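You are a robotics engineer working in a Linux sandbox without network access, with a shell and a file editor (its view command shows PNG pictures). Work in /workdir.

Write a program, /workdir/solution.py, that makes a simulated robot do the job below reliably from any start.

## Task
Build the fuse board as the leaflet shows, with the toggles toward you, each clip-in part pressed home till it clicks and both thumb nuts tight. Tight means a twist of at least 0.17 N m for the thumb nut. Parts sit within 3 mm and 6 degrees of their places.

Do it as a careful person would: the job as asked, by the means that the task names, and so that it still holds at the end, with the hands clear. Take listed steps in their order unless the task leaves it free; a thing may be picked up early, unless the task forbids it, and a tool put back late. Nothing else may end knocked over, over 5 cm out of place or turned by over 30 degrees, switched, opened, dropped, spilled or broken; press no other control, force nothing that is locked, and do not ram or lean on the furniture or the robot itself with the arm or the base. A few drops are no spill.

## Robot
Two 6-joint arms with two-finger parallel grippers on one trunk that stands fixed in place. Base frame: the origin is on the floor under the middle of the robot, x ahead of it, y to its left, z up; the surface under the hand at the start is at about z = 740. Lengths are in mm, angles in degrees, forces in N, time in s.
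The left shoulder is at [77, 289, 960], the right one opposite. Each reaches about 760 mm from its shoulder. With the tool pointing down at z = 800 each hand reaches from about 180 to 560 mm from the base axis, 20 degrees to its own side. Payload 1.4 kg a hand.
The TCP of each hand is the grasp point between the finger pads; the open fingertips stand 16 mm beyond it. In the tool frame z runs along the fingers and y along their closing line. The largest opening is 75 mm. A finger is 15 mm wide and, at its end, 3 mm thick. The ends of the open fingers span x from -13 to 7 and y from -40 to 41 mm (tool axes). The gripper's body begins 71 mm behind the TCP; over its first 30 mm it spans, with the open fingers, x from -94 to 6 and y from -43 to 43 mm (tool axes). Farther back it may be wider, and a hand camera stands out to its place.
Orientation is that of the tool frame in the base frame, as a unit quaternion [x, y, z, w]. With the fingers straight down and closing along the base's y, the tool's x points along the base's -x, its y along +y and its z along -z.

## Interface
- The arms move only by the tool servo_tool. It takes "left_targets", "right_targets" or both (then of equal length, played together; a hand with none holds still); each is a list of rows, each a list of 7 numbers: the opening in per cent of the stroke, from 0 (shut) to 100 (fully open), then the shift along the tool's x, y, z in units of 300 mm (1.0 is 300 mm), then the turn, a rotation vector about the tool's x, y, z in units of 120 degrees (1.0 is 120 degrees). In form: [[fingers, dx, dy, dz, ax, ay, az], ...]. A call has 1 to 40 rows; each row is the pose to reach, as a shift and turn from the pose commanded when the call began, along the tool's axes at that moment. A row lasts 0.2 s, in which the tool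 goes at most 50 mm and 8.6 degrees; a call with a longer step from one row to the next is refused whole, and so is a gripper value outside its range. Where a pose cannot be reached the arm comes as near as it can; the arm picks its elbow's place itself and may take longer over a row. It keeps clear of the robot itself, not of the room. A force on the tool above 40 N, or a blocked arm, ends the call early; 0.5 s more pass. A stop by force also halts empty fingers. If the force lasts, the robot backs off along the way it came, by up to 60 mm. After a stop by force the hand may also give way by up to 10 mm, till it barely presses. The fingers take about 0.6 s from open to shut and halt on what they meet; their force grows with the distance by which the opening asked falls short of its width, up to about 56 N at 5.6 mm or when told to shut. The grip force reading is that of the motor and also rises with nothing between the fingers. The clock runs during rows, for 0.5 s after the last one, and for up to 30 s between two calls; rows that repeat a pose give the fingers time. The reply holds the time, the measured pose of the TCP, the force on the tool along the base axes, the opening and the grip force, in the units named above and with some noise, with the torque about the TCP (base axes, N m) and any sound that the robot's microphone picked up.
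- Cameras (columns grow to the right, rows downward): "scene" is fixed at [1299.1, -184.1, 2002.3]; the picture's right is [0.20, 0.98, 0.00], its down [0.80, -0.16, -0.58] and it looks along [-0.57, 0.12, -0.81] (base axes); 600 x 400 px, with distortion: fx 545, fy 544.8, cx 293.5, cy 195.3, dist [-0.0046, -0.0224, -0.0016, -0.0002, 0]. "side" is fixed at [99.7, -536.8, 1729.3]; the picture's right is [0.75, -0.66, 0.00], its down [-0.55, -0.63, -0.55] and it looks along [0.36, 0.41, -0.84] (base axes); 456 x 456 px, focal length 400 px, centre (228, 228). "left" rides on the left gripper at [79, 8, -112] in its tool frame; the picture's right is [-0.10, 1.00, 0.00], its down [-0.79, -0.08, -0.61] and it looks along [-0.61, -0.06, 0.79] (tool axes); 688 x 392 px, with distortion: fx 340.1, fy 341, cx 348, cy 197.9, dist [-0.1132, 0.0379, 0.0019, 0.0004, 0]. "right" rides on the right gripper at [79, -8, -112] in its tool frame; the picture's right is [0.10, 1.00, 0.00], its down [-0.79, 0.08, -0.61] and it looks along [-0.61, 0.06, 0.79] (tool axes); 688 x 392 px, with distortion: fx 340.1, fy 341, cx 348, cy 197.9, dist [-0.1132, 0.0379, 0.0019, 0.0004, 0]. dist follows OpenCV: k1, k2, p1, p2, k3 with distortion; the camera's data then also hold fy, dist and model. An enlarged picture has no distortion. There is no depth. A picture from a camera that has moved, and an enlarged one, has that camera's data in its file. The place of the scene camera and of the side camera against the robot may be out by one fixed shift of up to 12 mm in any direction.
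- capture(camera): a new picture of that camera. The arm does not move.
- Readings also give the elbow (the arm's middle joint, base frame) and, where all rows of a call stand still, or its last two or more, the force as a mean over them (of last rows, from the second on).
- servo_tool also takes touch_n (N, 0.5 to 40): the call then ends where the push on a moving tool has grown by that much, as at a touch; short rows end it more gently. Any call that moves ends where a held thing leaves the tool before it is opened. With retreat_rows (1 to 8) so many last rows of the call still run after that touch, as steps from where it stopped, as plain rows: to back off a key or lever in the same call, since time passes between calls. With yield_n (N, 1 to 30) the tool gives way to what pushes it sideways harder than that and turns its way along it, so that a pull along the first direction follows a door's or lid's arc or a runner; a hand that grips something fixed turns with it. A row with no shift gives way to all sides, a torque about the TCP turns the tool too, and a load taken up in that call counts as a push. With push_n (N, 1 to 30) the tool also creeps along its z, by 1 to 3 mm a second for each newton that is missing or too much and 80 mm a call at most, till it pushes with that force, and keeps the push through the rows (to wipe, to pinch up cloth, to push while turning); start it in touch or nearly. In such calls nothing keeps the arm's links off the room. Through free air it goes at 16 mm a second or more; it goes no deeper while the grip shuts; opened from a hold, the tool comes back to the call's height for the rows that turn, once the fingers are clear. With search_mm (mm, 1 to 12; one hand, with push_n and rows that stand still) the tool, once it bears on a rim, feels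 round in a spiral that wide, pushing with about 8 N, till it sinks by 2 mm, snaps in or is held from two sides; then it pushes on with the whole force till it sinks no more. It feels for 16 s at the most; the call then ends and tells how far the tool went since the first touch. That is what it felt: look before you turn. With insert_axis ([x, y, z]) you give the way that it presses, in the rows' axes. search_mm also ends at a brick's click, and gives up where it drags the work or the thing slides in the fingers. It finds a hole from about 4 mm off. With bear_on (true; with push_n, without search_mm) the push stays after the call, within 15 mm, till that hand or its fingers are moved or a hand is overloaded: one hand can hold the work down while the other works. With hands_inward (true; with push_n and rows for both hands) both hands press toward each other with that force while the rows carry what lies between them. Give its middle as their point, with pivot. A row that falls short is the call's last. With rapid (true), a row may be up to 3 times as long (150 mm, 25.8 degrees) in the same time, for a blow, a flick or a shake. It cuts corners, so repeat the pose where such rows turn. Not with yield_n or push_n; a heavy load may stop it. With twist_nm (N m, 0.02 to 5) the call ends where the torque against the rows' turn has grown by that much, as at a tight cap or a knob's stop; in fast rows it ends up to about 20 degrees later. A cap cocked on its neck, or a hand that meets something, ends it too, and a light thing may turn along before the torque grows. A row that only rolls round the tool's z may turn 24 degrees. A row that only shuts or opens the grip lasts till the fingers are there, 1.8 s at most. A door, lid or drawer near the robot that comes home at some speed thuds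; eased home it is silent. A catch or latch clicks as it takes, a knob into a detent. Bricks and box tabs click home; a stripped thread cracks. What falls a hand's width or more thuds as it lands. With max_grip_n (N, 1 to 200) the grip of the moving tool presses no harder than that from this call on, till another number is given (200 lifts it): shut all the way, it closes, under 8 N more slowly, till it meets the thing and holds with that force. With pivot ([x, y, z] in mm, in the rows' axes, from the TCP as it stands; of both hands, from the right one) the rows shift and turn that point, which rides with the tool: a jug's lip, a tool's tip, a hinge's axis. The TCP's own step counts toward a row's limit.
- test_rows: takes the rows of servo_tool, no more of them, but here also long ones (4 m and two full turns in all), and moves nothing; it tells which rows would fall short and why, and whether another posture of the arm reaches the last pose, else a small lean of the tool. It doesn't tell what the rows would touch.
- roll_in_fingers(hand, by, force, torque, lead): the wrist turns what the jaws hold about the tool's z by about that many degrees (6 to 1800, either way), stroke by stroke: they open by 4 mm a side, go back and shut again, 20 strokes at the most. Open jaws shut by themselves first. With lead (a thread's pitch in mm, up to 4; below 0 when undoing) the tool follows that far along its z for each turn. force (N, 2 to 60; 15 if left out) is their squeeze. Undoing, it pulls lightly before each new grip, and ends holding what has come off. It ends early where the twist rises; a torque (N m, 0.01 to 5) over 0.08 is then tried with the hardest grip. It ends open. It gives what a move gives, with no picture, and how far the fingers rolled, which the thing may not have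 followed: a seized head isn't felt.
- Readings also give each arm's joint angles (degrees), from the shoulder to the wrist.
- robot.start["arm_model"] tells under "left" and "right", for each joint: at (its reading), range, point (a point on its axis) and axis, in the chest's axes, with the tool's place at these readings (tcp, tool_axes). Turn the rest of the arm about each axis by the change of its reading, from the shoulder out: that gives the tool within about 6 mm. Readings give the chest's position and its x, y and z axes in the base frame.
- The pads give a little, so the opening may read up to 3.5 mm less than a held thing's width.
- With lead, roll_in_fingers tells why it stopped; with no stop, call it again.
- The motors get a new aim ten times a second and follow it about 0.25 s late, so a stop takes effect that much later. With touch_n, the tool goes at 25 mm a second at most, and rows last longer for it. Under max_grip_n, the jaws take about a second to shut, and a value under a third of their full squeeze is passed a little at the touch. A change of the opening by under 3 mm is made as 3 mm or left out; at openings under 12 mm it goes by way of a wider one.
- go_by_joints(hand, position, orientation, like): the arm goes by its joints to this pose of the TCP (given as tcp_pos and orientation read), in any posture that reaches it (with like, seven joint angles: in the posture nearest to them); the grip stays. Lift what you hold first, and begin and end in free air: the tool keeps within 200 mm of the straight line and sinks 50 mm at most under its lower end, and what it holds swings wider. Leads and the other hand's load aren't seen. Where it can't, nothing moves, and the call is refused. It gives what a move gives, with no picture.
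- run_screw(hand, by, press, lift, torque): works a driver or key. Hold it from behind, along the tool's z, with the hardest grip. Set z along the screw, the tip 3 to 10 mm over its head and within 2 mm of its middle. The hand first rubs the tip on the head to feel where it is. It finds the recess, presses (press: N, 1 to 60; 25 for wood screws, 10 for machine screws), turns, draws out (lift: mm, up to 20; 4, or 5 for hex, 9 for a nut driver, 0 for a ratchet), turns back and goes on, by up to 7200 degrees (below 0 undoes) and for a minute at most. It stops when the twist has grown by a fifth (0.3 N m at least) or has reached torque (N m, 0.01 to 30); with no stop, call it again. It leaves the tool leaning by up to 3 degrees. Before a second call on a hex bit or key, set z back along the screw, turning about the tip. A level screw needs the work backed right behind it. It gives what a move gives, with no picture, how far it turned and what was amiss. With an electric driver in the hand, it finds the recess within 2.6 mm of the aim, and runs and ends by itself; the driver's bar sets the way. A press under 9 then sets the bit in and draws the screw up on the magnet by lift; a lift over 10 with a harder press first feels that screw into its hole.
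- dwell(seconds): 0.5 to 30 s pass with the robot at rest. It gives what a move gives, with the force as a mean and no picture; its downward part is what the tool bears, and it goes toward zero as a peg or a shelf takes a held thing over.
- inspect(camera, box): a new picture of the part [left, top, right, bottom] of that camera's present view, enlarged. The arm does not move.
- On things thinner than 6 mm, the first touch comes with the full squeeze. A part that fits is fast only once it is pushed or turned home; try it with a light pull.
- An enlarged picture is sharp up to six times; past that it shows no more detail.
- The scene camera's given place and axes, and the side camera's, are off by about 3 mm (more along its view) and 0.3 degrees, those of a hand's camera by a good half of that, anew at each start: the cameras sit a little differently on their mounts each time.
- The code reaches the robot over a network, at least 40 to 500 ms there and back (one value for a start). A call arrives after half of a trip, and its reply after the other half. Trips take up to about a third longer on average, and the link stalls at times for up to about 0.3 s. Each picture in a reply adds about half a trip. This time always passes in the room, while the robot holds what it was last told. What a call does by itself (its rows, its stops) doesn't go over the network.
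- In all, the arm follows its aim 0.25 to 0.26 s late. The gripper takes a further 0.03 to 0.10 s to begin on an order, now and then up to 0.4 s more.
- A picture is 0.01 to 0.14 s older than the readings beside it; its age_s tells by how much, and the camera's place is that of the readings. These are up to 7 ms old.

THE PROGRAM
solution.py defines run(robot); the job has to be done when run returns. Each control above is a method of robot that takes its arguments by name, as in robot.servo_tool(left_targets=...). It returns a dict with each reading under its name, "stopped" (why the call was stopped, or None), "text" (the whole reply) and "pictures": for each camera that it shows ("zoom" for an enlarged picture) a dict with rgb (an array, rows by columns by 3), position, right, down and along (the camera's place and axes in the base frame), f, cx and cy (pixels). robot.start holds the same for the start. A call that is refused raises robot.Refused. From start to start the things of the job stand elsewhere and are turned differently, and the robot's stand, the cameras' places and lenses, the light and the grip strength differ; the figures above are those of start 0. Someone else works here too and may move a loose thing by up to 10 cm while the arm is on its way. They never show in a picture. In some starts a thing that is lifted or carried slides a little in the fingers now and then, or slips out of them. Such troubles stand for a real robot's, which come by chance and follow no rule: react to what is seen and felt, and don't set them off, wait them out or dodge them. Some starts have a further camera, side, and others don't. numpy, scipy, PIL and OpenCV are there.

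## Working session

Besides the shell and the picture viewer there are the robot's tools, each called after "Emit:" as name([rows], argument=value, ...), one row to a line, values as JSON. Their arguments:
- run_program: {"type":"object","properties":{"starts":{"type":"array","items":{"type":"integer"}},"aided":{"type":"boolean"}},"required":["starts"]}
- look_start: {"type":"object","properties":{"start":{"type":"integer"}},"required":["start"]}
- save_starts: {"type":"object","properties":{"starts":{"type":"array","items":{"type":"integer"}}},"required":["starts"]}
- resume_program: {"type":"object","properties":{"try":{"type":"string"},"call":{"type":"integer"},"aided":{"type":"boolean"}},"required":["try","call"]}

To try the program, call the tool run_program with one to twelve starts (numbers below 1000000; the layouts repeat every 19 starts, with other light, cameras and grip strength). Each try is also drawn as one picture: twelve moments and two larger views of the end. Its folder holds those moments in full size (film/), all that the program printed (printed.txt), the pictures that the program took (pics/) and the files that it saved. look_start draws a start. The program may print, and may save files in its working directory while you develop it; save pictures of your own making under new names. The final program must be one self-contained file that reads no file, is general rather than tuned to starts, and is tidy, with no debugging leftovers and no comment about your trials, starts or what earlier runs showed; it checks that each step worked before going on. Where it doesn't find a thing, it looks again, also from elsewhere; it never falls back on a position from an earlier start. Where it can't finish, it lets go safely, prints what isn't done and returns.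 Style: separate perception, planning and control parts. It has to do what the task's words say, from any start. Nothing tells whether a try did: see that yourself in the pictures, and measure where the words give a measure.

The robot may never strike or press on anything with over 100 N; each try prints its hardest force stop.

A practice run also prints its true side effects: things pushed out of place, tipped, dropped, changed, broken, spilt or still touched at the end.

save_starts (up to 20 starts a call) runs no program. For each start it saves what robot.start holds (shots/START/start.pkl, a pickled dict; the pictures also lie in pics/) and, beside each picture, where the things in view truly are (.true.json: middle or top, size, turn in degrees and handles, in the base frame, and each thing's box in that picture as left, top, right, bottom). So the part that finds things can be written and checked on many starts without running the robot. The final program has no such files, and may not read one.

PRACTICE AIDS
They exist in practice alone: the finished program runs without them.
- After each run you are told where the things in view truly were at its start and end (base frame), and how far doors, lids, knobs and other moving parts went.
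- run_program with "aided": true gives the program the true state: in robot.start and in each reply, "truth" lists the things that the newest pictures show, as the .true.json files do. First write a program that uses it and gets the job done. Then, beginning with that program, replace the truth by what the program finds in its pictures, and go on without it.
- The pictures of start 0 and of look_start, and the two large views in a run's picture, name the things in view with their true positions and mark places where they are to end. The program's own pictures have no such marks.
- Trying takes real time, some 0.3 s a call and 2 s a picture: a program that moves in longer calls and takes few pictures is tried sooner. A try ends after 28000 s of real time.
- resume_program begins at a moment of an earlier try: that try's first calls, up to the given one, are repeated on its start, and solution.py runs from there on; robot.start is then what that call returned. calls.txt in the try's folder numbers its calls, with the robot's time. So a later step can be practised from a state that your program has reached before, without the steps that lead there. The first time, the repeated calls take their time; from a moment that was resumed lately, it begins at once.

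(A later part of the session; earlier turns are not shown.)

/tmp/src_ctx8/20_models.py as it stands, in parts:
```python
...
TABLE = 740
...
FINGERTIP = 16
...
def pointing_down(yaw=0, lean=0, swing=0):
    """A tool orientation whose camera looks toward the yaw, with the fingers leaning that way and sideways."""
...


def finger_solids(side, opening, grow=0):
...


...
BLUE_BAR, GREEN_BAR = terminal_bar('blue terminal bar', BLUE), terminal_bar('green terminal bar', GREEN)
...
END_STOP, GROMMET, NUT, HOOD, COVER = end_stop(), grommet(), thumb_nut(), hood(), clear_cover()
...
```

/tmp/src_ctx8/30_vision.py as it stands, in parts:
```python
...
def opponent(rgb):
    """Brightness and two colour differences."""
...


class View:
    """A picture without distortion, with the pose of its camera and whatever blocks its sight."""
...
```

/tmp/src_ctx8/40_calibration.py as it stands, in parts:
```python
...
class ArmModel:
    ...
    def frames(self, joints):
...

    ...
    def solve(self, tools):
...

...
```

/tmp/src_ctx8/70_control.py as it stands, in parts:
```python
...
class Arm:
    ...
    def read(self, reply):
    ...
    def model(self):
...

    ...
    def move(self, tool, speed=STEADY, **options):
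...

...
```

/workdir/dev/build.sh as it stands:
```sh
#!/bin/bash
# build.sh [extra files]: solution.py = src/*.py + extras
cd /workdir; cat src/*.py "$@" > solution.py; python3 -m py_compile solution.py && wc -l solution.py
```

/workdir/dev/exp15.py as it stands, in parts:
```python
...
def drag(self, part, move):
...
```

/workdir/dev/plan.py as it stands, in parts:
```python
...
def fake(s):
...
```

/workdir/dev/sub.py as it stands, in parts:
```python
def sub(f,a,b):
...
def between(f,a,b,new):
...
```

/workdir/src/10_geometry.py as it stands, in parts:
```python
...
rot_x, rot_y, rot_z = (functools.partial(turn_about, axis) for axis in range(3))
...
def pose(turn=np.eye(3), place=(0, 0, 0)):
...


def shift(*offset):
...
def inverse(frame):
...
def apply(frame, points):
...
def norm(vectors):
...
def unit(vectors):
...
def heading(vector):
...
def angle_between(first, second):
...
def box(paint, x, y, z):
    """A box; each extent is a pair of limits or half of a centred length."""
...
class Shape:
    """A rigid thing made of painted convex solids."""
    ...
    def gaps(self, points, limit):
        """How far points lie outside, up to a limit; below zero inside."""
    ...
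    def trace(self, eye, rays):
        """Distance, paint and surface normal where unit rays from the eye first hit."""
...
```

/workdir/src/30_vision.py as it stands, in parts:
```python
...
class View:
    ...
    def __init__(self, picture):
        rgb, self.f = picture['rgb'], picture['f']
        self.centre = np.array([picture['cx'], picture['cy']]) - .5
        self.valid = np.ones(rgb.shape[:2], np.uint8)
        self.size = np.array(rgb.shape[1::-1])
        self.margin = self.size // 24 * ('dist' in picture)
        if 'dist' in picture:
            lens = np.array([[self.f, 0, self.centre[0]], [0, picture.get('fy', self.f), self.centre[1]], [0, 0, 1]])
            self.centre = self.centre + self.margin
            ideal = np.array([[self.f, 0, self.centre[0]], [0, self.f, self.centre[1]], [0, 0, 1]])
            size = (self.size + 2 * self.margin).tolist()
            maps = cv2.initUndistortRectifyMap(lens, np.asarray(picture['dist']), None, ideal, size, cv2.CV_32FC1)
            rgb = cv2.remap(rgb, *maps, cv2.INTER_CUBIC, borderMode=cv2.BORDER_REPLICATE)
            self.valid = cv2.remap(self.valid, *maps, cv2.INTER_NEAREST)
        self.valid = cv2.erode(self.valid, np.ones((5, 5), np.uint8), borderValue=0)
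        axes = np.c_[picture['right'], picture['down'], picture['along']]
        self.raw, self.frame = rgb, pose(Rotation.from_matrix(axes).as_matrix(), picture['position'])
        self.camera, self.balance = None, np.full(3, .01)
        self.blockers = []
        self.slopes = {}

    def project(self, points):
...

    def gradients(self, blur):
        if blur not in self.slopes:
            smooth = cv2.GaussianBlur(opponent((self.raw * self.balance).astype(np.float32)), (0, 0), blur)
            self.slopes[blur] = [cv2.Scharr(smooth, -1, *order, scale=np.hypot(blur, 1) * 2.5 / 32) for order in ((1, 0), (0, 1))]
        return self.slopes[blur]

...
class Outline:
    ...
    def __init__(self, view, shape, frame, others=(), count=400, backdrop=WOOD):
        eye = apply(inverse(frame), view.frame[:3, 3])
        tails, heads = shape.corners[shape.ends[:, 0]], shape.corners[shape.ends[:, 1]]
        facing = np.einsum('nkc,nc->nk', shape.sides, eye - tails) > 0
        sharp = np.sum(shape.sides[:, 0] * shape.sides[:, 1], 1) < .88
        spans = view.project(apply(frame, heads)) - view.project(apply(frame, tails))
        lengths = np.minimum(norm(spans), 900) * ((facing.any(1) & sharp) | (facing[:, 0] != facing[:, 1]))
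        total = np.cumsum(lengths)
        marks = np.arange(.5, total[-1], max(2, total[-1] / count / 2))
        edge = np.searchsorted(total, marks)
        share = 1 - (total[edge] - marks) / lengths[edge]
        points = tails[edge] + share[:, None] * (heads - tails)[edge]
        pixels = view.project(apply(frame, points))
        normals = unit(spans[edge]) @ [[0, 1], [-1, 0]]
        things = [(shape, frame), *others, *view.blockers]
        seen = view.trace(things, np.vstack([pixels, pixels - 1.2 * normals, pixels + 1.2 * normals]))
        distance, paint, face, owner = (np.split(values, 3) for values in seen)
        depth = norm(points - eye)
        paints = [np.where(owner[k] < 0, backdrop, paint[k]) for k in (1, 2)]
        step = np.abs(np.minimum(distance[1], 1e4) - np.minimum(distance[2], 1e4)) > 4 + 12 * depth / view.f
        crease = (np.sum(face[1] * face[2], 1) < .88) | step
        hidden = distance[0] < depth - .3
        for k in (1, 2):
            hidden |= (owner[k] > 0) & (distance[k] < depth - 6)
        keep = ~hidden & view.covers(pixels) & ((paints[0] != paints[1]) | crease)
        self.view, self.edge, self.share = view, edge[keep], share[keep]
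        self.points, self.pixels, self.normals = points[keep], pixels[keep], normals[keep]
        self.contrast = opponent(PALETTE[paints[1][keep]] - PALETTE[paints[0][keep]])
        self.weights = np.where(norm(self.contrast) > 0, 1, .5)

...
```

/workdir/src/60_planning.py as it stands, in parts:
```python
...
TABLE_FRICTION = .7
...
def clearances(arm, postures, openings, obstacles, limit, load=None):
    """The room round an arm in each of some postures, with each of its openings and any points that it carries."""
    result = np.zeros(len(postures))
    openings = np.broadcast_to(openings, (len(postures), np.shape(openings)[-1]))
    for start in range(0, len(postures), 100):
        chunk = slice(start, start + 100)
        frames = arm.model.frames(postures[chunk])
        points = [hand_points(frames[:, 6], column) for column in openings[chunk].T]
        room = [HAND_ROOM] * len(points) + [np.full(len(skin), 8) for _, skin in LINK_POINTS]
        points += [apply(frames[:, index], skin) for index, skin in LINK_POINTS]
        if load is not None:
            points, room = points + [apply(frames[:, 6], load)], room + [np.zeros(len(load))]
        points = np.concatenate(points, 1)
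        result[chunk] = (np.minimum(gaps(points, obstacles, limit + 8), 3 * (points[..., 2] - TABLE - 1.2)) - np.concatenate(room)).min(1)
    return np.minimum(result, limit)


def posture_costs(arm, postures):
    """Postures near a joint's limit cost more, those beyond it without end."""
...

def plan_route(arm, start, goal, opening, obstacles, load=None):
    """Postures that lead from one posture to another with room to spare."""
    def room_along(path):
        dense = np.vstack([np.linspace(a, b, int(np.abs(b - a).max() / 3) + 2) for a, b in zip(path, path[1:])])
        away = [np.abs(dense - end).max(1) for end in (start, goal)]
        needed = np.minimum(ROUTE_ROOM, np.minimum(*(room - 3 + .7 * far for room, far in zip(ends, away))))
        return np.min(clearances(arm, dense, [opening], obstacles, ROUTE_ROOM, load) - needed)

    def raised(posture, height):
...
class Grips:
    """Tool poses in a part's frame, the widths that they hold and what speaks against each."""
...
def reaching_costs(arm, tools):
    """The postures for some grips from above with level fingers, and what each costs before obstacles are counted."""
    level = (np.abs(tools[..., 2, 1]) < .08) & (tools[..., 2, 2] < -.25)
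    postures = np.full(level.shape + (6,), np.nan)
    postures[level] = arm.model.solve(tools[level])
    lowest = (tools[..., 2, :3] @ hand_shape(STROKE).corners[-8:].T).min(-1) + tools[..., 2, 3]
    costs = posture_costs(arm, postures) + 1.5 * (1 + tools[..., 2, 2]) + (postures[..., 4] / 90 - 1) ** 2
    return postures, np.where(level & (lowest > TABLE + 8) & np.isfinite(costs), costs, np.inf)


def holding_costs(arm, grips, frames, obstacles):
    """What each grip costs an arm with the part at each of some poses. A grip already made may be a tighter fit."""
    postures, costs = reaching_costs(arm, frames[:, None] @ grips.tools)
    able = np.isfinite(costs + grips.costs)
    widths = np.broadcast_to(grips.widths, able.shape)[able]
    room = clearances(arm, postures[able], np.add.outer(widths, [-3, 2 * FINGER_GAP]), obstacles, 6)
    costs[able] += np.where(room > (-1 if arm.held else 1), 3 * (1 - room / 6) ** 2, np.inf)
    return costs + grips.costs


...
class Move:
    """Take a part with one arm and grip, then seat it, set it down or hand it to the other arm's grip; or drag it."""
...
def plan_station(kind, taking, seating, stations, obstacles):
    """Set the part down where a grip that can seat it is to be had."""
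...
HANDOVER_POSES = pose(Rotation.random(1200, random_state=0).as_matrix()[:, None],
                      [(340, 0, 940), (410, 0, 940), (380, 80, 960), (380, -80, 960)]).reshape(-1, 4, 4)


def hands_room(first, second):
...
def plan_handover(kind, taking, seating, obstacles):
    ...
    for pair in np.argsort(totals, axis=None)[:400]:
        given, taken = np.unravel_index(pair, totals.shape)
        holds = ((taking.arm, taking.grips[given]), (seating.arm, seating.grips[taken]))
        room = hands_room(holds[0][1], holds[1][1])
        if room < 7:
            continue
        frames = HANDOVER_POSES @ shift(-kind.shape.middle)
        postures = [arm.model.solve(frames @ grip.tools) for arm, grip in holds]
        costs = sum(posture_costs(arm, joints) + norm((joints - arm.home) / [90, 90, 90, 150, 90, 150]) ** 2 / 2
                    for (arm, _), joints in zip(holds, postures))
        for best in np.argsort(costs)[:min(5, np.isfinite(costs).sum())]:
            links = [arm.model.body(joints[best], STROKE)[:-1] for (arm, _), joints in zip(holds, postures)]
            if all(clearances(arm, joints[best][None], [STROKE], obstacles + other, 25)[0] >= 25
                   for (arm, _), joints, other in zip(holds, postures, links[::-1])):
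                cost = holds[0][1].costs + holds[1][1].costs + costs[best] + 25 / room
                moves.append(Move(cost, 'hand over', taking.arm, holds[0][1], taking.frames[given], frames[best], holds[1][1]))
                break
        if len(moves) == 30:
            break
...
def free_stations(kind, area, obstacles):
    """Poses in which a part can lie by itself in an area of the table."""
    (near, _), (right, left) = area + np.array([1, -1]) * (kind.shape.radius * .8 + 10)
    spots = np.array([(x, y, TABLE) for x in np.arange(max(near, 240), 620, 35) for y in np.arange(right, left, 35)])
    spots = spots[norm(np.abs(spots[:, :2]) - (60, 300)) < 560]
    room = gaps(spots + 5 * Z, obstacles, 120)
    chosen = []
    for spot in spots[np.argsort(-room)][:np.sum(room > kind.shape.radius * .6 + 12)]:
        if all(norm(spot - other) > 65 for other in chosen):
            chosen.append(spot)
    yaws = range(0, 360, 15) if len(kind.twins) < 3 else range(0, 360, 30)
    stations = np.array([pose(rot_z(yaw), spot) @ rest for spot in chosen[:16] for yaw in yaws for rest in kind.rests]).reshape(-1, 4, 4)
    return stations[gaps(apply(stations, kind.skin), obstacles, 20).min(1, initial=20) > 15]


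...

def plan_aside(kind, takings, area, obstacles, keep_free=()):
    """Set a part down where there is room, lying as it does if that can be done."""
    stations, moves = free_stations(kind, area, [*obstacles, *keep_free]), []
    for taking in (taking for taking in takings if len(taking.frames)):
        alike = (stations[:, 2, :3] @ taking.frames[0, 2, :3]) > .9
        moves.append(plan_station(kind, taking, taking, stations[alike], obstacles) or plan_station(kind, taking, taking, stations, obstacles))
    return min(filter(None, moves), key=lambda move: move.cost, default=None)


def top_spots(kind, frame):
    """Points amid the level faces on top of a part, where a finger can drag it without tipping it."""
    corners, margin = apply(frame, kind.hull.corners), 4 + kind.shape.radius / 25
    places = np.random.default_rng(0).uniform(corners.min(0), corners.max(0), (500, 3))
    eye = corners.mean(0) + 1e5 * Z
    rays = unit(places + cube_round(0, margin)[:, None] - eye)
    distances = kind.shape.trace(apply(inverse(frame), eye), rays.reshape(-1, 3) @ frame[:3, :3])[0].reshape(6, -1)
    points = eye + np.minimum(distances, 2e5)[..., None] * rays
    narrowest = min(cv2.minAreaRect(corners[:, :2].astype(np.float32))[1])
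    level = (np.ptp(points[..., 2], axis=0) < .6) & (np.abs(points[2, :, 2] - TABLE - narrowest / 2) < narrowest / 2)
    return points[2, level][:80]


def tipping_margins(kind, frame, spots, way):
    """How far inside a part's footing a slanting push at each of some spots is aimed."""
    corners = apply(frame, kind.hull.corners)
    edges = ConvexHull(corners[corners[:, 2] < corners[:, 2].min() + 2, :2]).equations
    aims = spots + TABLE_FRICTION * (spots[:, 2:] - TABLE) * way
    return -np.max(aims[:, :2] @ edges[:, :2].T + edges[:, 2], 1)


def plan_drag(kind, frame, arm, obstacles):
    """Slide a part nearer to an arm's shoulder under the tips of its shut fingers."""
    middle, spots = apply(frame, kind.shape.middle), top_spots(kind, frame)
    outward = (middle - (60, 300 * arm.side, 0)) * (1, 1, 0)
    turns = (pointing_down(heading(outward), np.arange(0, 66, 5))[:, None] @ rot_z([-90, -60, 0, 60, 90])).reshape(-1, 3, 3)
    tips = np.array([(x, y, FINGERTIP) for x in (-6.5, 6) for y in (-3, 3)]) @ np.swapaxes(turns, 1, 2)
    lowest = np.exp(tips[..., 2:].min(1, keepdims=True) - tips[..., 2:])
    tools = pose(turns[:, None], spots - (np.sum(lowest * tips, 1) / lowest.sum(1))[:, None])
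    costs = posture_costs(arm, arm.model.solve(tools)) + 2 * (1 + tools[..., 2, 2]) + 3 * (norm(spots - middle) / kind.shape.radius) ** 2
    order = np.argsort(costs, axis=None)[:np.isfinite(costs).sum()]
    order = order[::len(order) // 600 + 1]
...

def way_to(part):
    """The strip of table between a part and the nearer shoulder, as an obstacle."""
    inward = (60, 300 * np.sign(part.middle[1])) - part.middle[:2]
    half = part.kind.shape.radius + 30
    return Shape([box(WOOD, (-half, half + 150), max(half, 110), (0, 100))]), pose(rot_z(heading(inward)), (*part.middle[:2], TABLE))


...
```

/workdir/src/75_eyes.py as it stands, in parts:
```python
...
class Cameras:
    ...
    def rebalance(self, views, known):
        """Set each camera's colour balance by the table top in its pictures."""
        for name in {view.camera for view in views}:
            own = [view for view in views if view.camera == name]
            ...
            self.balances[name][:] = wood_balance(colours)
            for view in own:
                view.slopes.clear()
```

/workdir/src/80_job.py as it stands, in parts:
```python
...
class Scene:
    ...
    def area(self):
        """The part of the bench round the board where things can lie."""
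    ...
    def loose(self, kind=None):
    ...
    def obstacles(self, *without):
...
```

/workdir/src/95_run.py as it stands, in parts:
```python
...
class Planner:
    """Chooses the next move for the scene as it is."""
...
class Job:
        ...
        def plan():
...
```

```bash
cd /workdir; sed -n '/^def finger_solids/,/^LINK_SHAPES/p' src/20_models.py | cut -c1-200; sed -n '/^def pointing_down/,/^$/p' src/20_models.py; sed -n '/^class Shape/,$p' src/10_geometry.py; cat dev/plan.py
```

```text
def finger_solids(side, opening, grow=0):
    rings = [[(x, side * (opening / 2 + y), z + grow) for x, y in (
        (back - grow, -grow), (6 + grow, -grow), (6 + grow, thickness + grow), (back - grow, thickness + grow))]
        for z, back, thickness in FINGER_SECTIONS]
    return [Solid(DARK, first, second) for first, second in zip(rings, rings[1:])]


PALM = [box(DARK, (-94, 8), 46, (-92, -62)), disc(DARK, -44, 0, 31, (-190, -92), 8),
        box(DARK, (-20, 76), 20, (-128, -116))]
CAMERA_BODY = box(DARK, (70, 98), 21, (-133, -104))


@functools.cache
def hand_shape(opening):
    return Shape(finger_solids(1, opening) + finger_solids(-1, opening) + PALM + [CAMERA_BODY])


@functools.cache
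def hand_in_view(opening):
    """What of its own hand a camera sees, slightly enlarged."""
    return Shape(finger_solids(1, opening, 1) + finger_solids(-1, opening, 1) + [box(DARK, (-94, 14), 62, (-92, -58))])


def hand_skin():
    """Points on the shut hand, the side to which each opens, and the extra room that each needs."""
    finger = np.vstack([s.skin(spacing) for s, spacing in zip(finger_solids(1, 0), (4.5, 8, 14, 22, 28))])
    body = Shape(PALM + [CAMERA_BODY]).skin(28)
    points = np.vstack([finger, finger * [1, -1, 1], body])
    sides = np.repeat([1, -1, 0], [len(finger), len(finger), len(body)])
    return points, sides, np.clip(-points[:, 2] * .08, 0, 7)


HAND_POINTS, HAND_SIDES, HAND_ROOM = hand_skin()


def hand_points(tools, openings):
    local = HAND_POINTS + np.multiply.outer(np.multiply.outer(openings, HAND_SIDES / 2), Y)
    return apply(tools, local)


LINK_SHAPES = [(index, Shape([solid])) for index, solid in (
def pointing_down(yaw=0, lean=0, swing=0):
    """A tool orientation whose camera looks toward the yaw, with the fingers leaning that way and sideways."""
    return rot_z(yaw) @ rot_y(180 - np.asarray(lean)) @ rot_x(swing)

class Shape:
    """A rigid thing made of painted convex solids."""

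    def __init__(self, solids):
        self.solids = solids
        self.paints = np.array([s.paint for s in solids])
        self.centres = np.array([s.centre for s in solids])
        self.radii = np.array([norm(s.corners - s.centre).max() for s in solids])
        self.planes = np.tile([0, 0, 0, -1e6], (len(solids), max(len(s.planes) for s in solids), 1))
        for index, solid in enumerate(solids):
            self.planes[index, :len(solid.planes)] = solid.planes
        self.corners = np.vstack([s.corners for s in solids])
        starts = np.cumsum([0] + [len(s.corners) for s in solids])
        self.ends = np.vstack([s.ends + start for s, start in zip(solids, starts)])
        self.sides = np.vstack([s.sides for s in solids])
        self.low, self.high = self.corners.min(0), self.corners.max(0)
        self.middle = (self.low + self.high) / 2
        self.radius = norm(self.corners - self.middle).max()

    def skin(self, spacing):
        return np.vstack([solid.skin(spacing) for solid in self.solids])

    def gaps(self, points, limit):
        """How far points lie outside, up to a limit; below zero inside."""
        result = np.full(len(points), float(limit))
        near = np.nonzero(np.all((points > self.low - limit) & (points < self.high + limit), 1))[0]
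        close = np.c_[points[near], np.ones(len(near))].T
        result[near] = functools.reduce(np.minimum, ((solid.planes @ close).max(0) for solid in self.solids), limit)
        return result

    def trace(self, eye, rays):
        """Distance, paint and surface normal where unit rays from the eye first hit."""
        distance, paint, normal = np.full(len(rays), np.inf), np.zeros(len(rays), int), np.zeros((len(rays), 3))
        offsets = self.centres - eye
        ray, solid = np.nonzero(norm(offsets) ** 2 - (rays @ offsets.T) ** 2 < self.radii ** 2)
        slope = np.einsum('nkc,nc->nk', self.planes[solid, :, :3], rays[ray]) + 1e-12
        reach = -(self.planes @ np.r_[eye, 1])[solid] / slope
        entries = np.where(slope < 0, reach, -np.inf)
        entry, face = entries.max(1), entries.argmax(1)
        hits = np.nonzero((entry < np.where(slope > 0, reach, np.inf).min(1)) & (entry > 0))[0]
        hits = hits[np.argsort(-entry[hits])]
        distance[ray[hits]], paint[ray[hits]] = entry[hits], self.paints[solid[hits]]
        normal[ray[hits]] = self.planes[solid[hits], face[hits], :3]
        return distance, paint, normal
exec(open('/workdir/dev/tools.py').read())
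KN={k.name:k for k in KINDS+[LEAFLET]}
class FA:
    def __init__(s,name,model): s.name=name;s.side=SIDES[name];s.model=model;s.home=solve_joints(s.side,pose(pointing_down(20*s.side),(290,400*s.side,985)));s.joints=s.home;s.opening=75;s.held=None
def world(s):
    L=pickle.load(open(f'dev/data/{s}.pkl','rb'));_,B,vals=L[-1];C=Calibration(B);models,_=C.unpack(vals)
    F=[(KN[n],T) for n,T in pickle.load(open(f'dev/data/found{s}.pkl','rb'))]
    return [FA(n,models[SIDES[n]]) for n in SIDES],B,F[0][1],[Part(k,T) for k,T in F[1:]]
def fake(s):
    arms,B,LF,parts=world(s);S=Scene.__new__(Scene);S.calibration=Calibration(B);S.arms=arms;S.leaflet=LF;S.parts=parts;return S
if __name__=='__main__':
  for s in map(int,sys.argv[1:]):
    S=fake(s);P=Planner(S);t0=time.time();txt=[];nm=lambda k:k.name[:2]+k.name.split()[-1][:2];QUICK=os.environ.get('QUICK')
    def do(m,p,kind):
        a=m.action;r='%s%s%s%.0f'%('' if p.kind is kind else '[%s]'%nm(p.kind),m.arm.name[0].upper(),'G' if a=='drag' else a.split()[-1][0],m.cost)
        if a=='drag': r+='(%d,%d)'%tuple((m.goal-m.start)[:2,3])
        p.frame=m.goal;p.seated=a=='seat'
        for arm in S.arms: arm.held=None
        if a=='hand over':
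            t=S.other(m.arm);t.held,t.hold,t.width,t.tool=p,m.second_grip.tools,m.second_grip.widths-1,m.goal@m.second_grip.tools
        return r
    for part in S.loose():
        line=''
        for it in range(8):
            if not P.shut_in(part): break
            m,p=P.free(part)
            if not m: line+='FAIL';break
            line+=do(m,p,part.kind)
        if line: txt.append('early '+nm(part.kind)+':'+line)
    for kind,seat in ASSEMBLY:
        line=nm(kind)+':'
        if not S.loose(kind): txt.append(line+'absent');continue
        easy=[p for p in S.loose(kind) if QUICK and min([o.grips.costs.min() for o in P.takings(p,S.obstacles(p))],default=99)<7]
        if easy: easy[0].frame=S.board@seat;easy[0].seated=True;continue
        for it in range(8):
            m,p=P.toward_seat(kind,seat)
            if not m: p=S.loose(kind)[0];line+='FAIL(%d,%d)'%tuple(p.middle[:2]);p.frame=S.board@seat;p.seated=True;break
            line+=do(m,p,kind)
            if m.action=='seat': break
        txt.append(line)
    print(s,' '.join(txt),'%.0fs'%(time.time()-t0),flush=True)
```

```bash
cd /workdir; cp -r src /tmp/src_ctx9; cat dev/sub.py; cat > /tmp/e.py <<'E'
exec(open('dev/sub.py').read())
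# other arm, failures, lift check
sub('60',"""gaps(points, obstacles, limit + 8), 3 *""","""gaps(points, obstacles + arm.keep_out, limit + 8), 3 *""")
sub('60','''def plan_route(''','''def failure_costs(arm, tools):
    """Tool poses like those at which a move has just failed cost more."""
    marks = np.diag([30, 0, -30])
    distances = [np.sum((apply(tools, marks) - apply(failed, marks)) ** 2, (-2, -1)) for failed in arm.failures]
    return 4 * np.sum(np.exp(-np.array(distances) / 600), 0)


def boxed(things, margin):
    """Boxes round some placed shapes, with a margin."""
    return [(Shape([box(DARK, *zip(shape.low - margin, shape.high + margin))]), frame) for shape, frame in things]


def plan_route(''')
sub('60',"""    level = (np.abs(tools[..., 2, 1]) < .08) & (tools[..., 2, 2] < -.25)""","""    level = (np.abs(tools[..., 2, 1]) < (.2 if arm.held else .08)) & (tools[..., 2, 2] < -.25)""")
sub('60',"""    postures, costs = reaching_costs(arm, frames[:, None] @ grips.tools)
    able = np.isfinite(costs + grips.costs)
""","""    tools = frames[:, None] @ grips.tools
    postures, costs = reaching_costs(arm, tools)
    able = np.isfinite(costs + grips.costs)
    lifted = posture_costs(arm, arm.model.solve(shift(20 * Z) @ tools[able]))
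    costs[able] += np.maximum(lifted - posture_costs(arm, postures[able]), 0) / 2 + failure_costs(arm, tools[able])
    able &= np.isfinite(costs)
""")
sub('60',"""        costs = sum(posture_costs(arm, joints) + norm((joints - arm.home) / [90, 90, 90, 150, 90, 150]) ** 2 / 2
                    for (arm, _), joints in zip(holds, postures))
""","""        costs = sum(posture_costs(arm, joints) + posture_costs(arm, arm.model.solve(frames @ grip.tools @ DRAWN_BACK))
                    + failure_costs(arm, frames @ grip.tools) + norm((joints - arm.home) / [90, 90, 90, 150, 90, 150]) ** 2 / 2
                    for (arm, grip), joints in zip(holds, postures))
""")
sub('60',"""                      [(340, 0, 940), (410, 0, 940), (380, 80, 960), (380, -80, 960)]).reshape(-1, 4, 4)
""","""                      [(340, 0, 940), (410, 0, 940), (380, 80, 960), (380, -80, 960)]).reshape(-1, 4, 4)
DRAWN_BACK = shift(0, 0, -45)
""")
sub('60',"""(kind.shape.radius * .8 + 10)""","""np.clip(kind.shape.radius + 45, 0, 140)""")
sub('60',"""    (near, _), (right, left) = area + np.array([1, -1]) * np.clip(kind.shape.radius + 45, 0, 140)
    spots = np.array([(x, y, TABLE) for x in np.arange(max(near, 240), 620, 35) for y in np.arange(right, left, 35)])
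""","""    near, side = area[0, 0] + kind.shape.radius * .7 + 30, min(kind.shape.radius + 50, 140)
    spots = np.array([(x, y, TABLE) for x in np.arange(max(near, 240), 620, 35) for y in np.arange(area[1, 0] + side, area[1, 1] - side, 35)])
""")
between('60','def plan_aside','def way_to','''def plan_aside(kind, takings, area, obstacles, keep_free=()):
    """Set a part down where there is room, lying as it does if that can be done. One that is held too low may drop a little."""
    stations, moves = free_stations(kind, area, [*obstacles, *keep_free]), []
    for taking in (taking for taking in takings if len(taking.frames)):
        choices = [stations[(stations[:, 2, :3] @ taking.frames[0, 2, :3]) > .9], stations]
        choices += [shift(height * Z) @ stations for height in (5, 12) if taking.arm.held]
        moves.append(next(filter(None, (plan_station(kind, taking, taking, choice, obstacles) for choice in choices)), None))
    return min(filter(None, moves), key=lambda move: move.cost, default=None)


def finger_rests(kind, frame, turns):
    """Tool poses in which the shut fingers lie on a part, where they touch it, and how their height changes with their place."""
    corners = apply(frame, kind.hull.corners)
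    low, high, cell = corners.min(0)[:2], corners.max(0)[:2], max(.5, kind.shape.radius / 100)
    grid = np.stack(np.meshgrid(*map(np.arange, low - cell, high + 2 * cell, (cell, cell)), TABLE, indexing='ij'), -1)[:, :, 0]
    eye = corners.mean(0) + 1e5 * Z
    rays = unit(grid - eye).reshape(-1, 3)
    distances = kind.hull.trace(apply(inverse(frame), eye), rays @ frame[:3, :3])[0]
    relief = np.maximum(eye[2] + distances * rays[:, 2], TABLE).reshape(grid.shape[:2])
    places = np.random.default_rng(0).uniform(low - 15, high + 15, (300, 2))
    finger = finger_solids(1, 0)[0].skin(2.5) - FINGERTIP * Z
    finger = finger[finger[:, 1] > 2.9]
    nudges = np.array([(0, 0), (1, 0), (0, 1), (-1, 0), (0, -1)]) * (3.5 + kind.shape.radius / 40)
    found = []
    for turn in turns:
        points = np.vstack([finger, finger * [1, -1, 1]]) @ turn.T
        cells = np.round((places[:, None] + nudges[:, None, None] + points[:, :2] - grid[0, 0, :2]) / cell).astype(int)
        heights = relief[tuple(np.moveaxis(np.clip(cells, 0, np.array(relief.shape) - 1), -1, 0))] - points[:, 2]
        tips, height = np.c_[places, heights[0].max(1)], heights.max(2)
        even = np.abs(height[1:3] + height[3:] - 2 * height[0]).max(0) < 1.5
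        good = even & (height[0] + points[:, 2].min() > TABLE + 3)
        slopes = (height[1:3] - height[3:]).T / 2 / nudges.max()
        found.append([values[good] for values in (pose(turn, tips - FINGERTIP * turn[:, 2]), tips + points[heights[0].argmax(1)], slopes)])
    return map(np.concatenate, zip(*found))


def dragging_costs(kind, frame, touches, slopes, way):
    """What speaks against pulling a part some way at each touch: that the fingers slip, or that it tips."""
    force = TABLE_FRICTION * way - Z
    slant = angle_between(np.c_[slopes, -np.ones(len(slopes))], force)
    corners = apply(frame, kind.hull.corners)
    edges = ConvexHull(corners[corners[:, 2] < corners[:, 2].min() + 2, :2]).equations
    aims = touches + (touches[:, 2:] - TABLE) * force
    footing = -np.max(aims[:, :2] @ edges[:, :2].T + edges[:, 2], 1)
    return np.where((slant < 36) & (footing > 3), (slant / 14) ** 2 - np.minimum(footing, 10) / 2, np.inf)


def plan_drag(kind, frame, arm, obstacles):
    """Slide a part nearer to an arm's shoulder under its shut fingers, which lie on its top or reach over an edge."""
    middle = apply(frame, kind.shape.middle)
    outward = (middle - (60, 300 * arm.side, 0)) * (1, 1, 0)
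    turns = pointing_down(heading(outward), np.arange(0, 66, 5))[:, None] @ rot_z([-110, -90, -60, 0, 60, 90, 110])
    tools, touches, slopes = finger_rests(kind, frame, turns.reshape(-1, 3, 3))
    costs = posture_costs(arm, arm.model.solve(tools)) + posture_costs(arm, arm.model.solve(shift(20 * Z) @ tools)) / 2
    costs += failure_costs(arm, tools) + 2 * (1 + tools[:, 2, 2]) + 3 * (norm(touches - middle) / kind.shape.radius) ** 2

    def fitting(chosen, slide):
        postures = arm.model.solve(shift(slide + 5 * Z) @ tools[chosen])
        able = np.isfinite(posture_costs(arm, postures))
        able[able] = clearances(arm, postures[able], [0], obstacles + [(kind.hull, shift(slide) @ frame)], 4) > 1.5
        return chosen[able]

    starts = np.argsort(costs)[:np.isfinite(costs).sum()]
    starts = fitting(starts[::len(starts) // 900 + 1], 0 * Z)
    slides = (np.arange(30, 151, 30)[:, None, None] * (rot_z(np.arange(-90, 91, 10)) @ -unit(outward))).reshape(-1, 3)
    gains = norm(outward) - np.maximum(norm(outward + slides), 520) - .05 * norm(slides)
    skin, best = apply(frame, kind.skin), None
    needed = min(gaps(skin, obstacles, 14).min() - 1, 12)
    for slide, gain in zip(slides[gains > 8], gains[gains > 8]):
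        totals = costs[starts] + dragging_costs(kind, frame, touches[starts], slopes[starts], unit(slide)) + 40 - 3 * np.log(gain)
        order, steps = np.argsort(totals)[:min(40, np.sum(totals < (best.cost if best else np.inf)))], np.linspace(0, slide, 7)[1:]
        if len(order) and gaps(skin + steps[:, None], obstacles, 14).min() > needed:
            for index in functools.reduce(fitting, steps[1::2], starts[order])[:1]:
                best = Move(totals[starts == index][0], 'drag', arm, Grips(inverse(frame) @ tools[index], 0, 0), frame, shift(slide) @ frame)
    return best


''')
# memory, dark creases
sub('30',"""        self.blockers = []
        self.slopes = {}
""","""        self.blockers = []
""")
between('30','    def gradients','    def trace','''    @functools.lru_cache(12)
    def gradients(self, blur):
        smooth = cv2.GaussianBlur(opponent((self.raw * self.balance).astype(np.float32)), (0, 0), blur)
        return [cv2.Scharr(smooth, -1, *order, scale=np.hypot(blur, 1) * 2.5 / 32) for order in ((1, 0), (0, 1))]

''')
sub('75',"""            for view in own:
                view.slopes.clear()
""","""        View.gradients.cache_clear()
""")
sub('30',"np.where(norm(self.contrast) > 0, 1, .5)","np.where(norm(self.contrast) > 0, 1, np.where(paints[0][keep] == DARK, .15, .5))")
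E
python3 /tmp/e.py; sed -i 's/s.opening=75;s.held=None/s.opening=75;s.held=None;s.failures=[];s.keep_out=[]/; s/^    arms,B,LF,parts=world(s);S=/    arms,B,LF,parts=world(s)\n    for a,b in zip(arms,arms[::-1]): a.keep_out=boxed(b.model.body(b.home,STROKE),30)\n    S=/' dev/plan.py; dev/build.sh; cat > /tmp/t.py <<'E'
exec(open('/workdir/dev/plan.py').read().split("if __name__")[0])
for s,k in ((167,GREEN_BAR),(14,BLUE_BAR),(187,BLUE_BAR),(7,HOOD),(7,END_STOP),(9,GROMMET),(80,END_STOP)):
    S=fake(s);P=Planner(S);p=max(S.loose(k),key=lambda p:p.middle[0]);t=time.time();m=P.drag(p,S.obstacles(p))
    if m:
        T=p.frame@m.grip.tools;print(s,k.name,p.middle.round(),'%.1f'%m.cost,m.arm.name,'tip',(apply(T,FINGERTIP*Z)-p.middle).round(1),'in part',apply(m.grip.tools,FINGERTIP*Z).round(1),'q',m.arm.model.solve(T).round(),(m.goal-m.start)[:2,3].round(),'%.0fs'%(time.time()-t))
    else: print(s,k.name,None)
E
python3 /tmp/t.py
```

```text
def sub(f,a,b):
    f=f if '/' in f else __import__('glob').glob('/workdir/src/%s*'%f)[0]
    s=open(f).read();assert s.count(a)==1,(f,a,s.count(a));open(f,'w').write(s.replace(a,b))
def between(f,a,b,new):
    f=f if '/' in f else __import__('glob').glob('/workdir/src/%s*'%f)[0]
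    s=open(f).read();assert s.count(a)==1,(f,a,s.count(a));i=s.index(a);j=s.index(b,i+1) if b else len(s);open(f,'w').write(s[:i]+new+s[j:])
2452 solution.py
167 green terminal bar [ 786. -429.  747.] 37.8 right tip [-15.   -0.9   9.3] in part [-14.7   9.3   8.9] q [-15.  80.  45.   7.  86.  87.] [-19. -23.] 3s
14 blue terminal bar [ 800. -373.  747.] 37.1 right tip [-23.7  23.2  10.2] in part [32.9 10.2 16.1] q [-7. 83. 39.  4. 89. 59.] [-13. -27.] 3s
187 blue terminal bar [ 702. -498.  747.] 34.4 right tip [ 6.  19.6  8. ] in part [15.  8. 26.] q [-11.  80.  35.  27.  94. -55.] [-30.  -1.] 3s
7 hood [773. 391. 772.] 30.8 left tip [-59.8 -29.6  32.5] in part [ 43.9 -50.3  64.5] q [   0.   59.   92.  -30.   96. -106.] [-28.  53.] 3s
7 end stop [721. -30. 745.] 35.7 left tip [-11.6  -7.4   7.2] in part [-7.2 12.  24.8] q [24. 86. 35. 11. 88. 89.] [-35. 146.] 3s
9 grommet [681.  76. 752.] 35.0 left tip [  4.6 -17.8   8.1] in part [  1.5 -18.3  20.6] q [ 25.  71.  64.  -9.  94. -57.] [-11.  59.] 3s
80 end stop [624. -52. 745.] 26.6 left tip [-14.   -6.2   6. ] in part [-6.   6.3  4.1] q [29. 69. 61.  6. 87. 58.] [  5. 150.] 3s
```

```bash
cd /workdir; cat > /tmp/t.py <<'E'
exec(open('/workdir/dev/plan.py').read().split("if __name__")[0])
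for s,kind in ((167,GREEN_BAR),(14,BLUE_BAR)):
    S=fake(s);P=Planner(S);p=max(S.loose(kind),key=lambda p:p.middle[0]);arm=S.arms[1];frame=p.frame
    outward = (p.middle - (60, 300 * arm.side, 0)) * (1, 1, 0);print(norm(outward),heading(outward),'bar x',heading(frame[:3,0]),'z',heading(frame[:3,2]))
    turns = pointing_down(heading(outward), np.arange(0, 66, 5))[:, None] @ rot_z([-110, -90, -60, 0, 60, 90, 110])
    tools, touches, slopes = finger_rests(kind, frame, turns.reshape(-1, 3, 3))
    q=arm.model.solve(tools);c=posture_costs(arm,q);ok=np.isfinite(c);print(len(tools),ok.sum())
    for obs in (S.obstacles(p),S.obstacles(*S.loose())):
        o=ok.copy();o[ok]=clearances(arm,arm.model.solve(shift(5*Z)@tools[ok]),[0],obs+[(kind.hull,frame)],4)>1.5
        print(' free',o.sum())
        for a in range(-75,76,25):
            way=rot_z(a)@-unit(outward);d=dragging_costs(kind,frame,touches,slopes,way);sl=angle_between(np.c_[slopes, -np.ones(len(slopes))], .7*way-Z)
            g=o&(sl<26);t=np.where(g,d+c,np.inf);i=t.argmin()
            print('  ',a,g.sum(),np.isfinite(t).sum(),*(('%.1f'%t[i],'%.0f'%sl[i],apply(inverse(frame)@tools[i],FINGERTIP*Z),apply(inverse(frame),touches[i]),q[i].round()) if np.isfinite(t[i]) else ()))
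E
python3 /tmp/t.py
```

```text
737.3416068436895 -10.06485193744386 bar x 15.40577265631604 z -74.59422865588911
7921 1622
 free 54
   -75 8 6 0.5 19 [-3.79  9.67 15.68] [-6.16  7.   15.45] [-15.  83.  41.   7.  87. 107.]
   -50 8 5 0.4 18 [-3.79  9.67 15.68] [-6.16  7.   15.45] [-15.  83.  41.   7.  87. 107.]
   -25 7 5 0.5 23 [-3.79  9.67 15.68] [-6.16  7.   15.45] [-15.  83.  41.   7.  87. 107.]
   0 0 0
   25 0 0
   50 0 0
   75 8 4 0.6 22 [-25.11   9.11   1.08] [-27.24   7.     1.42] [-14.  78.  45.   8.  87.  57.]
 free 1029
   -75 372 248 -3.1 5 [-34.71   9.5   17.72] [-35.23   7.    16.11] [ -8.  73.  68. -25.  92. -59.]
   -50 363 224 -1.7 17 [-22.76   8.22  24.23] [-26.     7.    16.04] [-17.  79.  62. -25.  84.  87.]
   -25 251 145 -1.8 19 [-10.69  10.53  15.72] [-12.5    7.    15.68] [ -7.  78.  57. -19.  93. -59.]
   0 22 15 1.3 26 [-26.69   8.67  23.71] [-26.26   7.    15.06] [ -8.  76.  57.  -7.  92. -89.]
   25 0 0
   50 0 0
   75 54 43 -1.4 21 [-21.23   9.5   -0.51] [-22.81   7.     0.09] [-14.  75.  65. -24.  87.  58.]
743.5681938539581 -5.636918787880023 bar x 142.6444037741049 z 52.644403457378125
7411 706
 free 21
   -75 1 1 1.5 26 [-1.36  9.72 -1.77] [3.14 7.   3.09] [ -2.  87.  45. -16.  93. -89.]
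   -50 0 0
   -25 0 0
   0 0 0
   25 1 0
   50 1 1 1.4 15 [32.9  10.19 16.12] [35.19  7.   15.57] [-7. 83. 39.  4. 89. 59.]
   75 1 1 -0.6 11 [32.9  10.19 16.12] [35.19  7.   15.57] [-7. 83. 39.  4. 89. 59.]
 free 62
   -75 3 2 1.5 26 [-1.36  9.72 -1.77] [3.14 7.   3.09] [ -2.  87.  45. -16.  93. -89.]
   -50 0 0
   -25 0 0
   0 0 0
   25 3 0
   50 4 2 0.3 16 [32.9  10.37 16.12] [34.95  7.   15.73] [-7. 81. 49. -9. 89. 59.]
   75 4 4 -1.7 11 [32.9  10.37 16.12] [34.95  7.   15.73] [-7. 81. 49. -9. 89. 59.]
```

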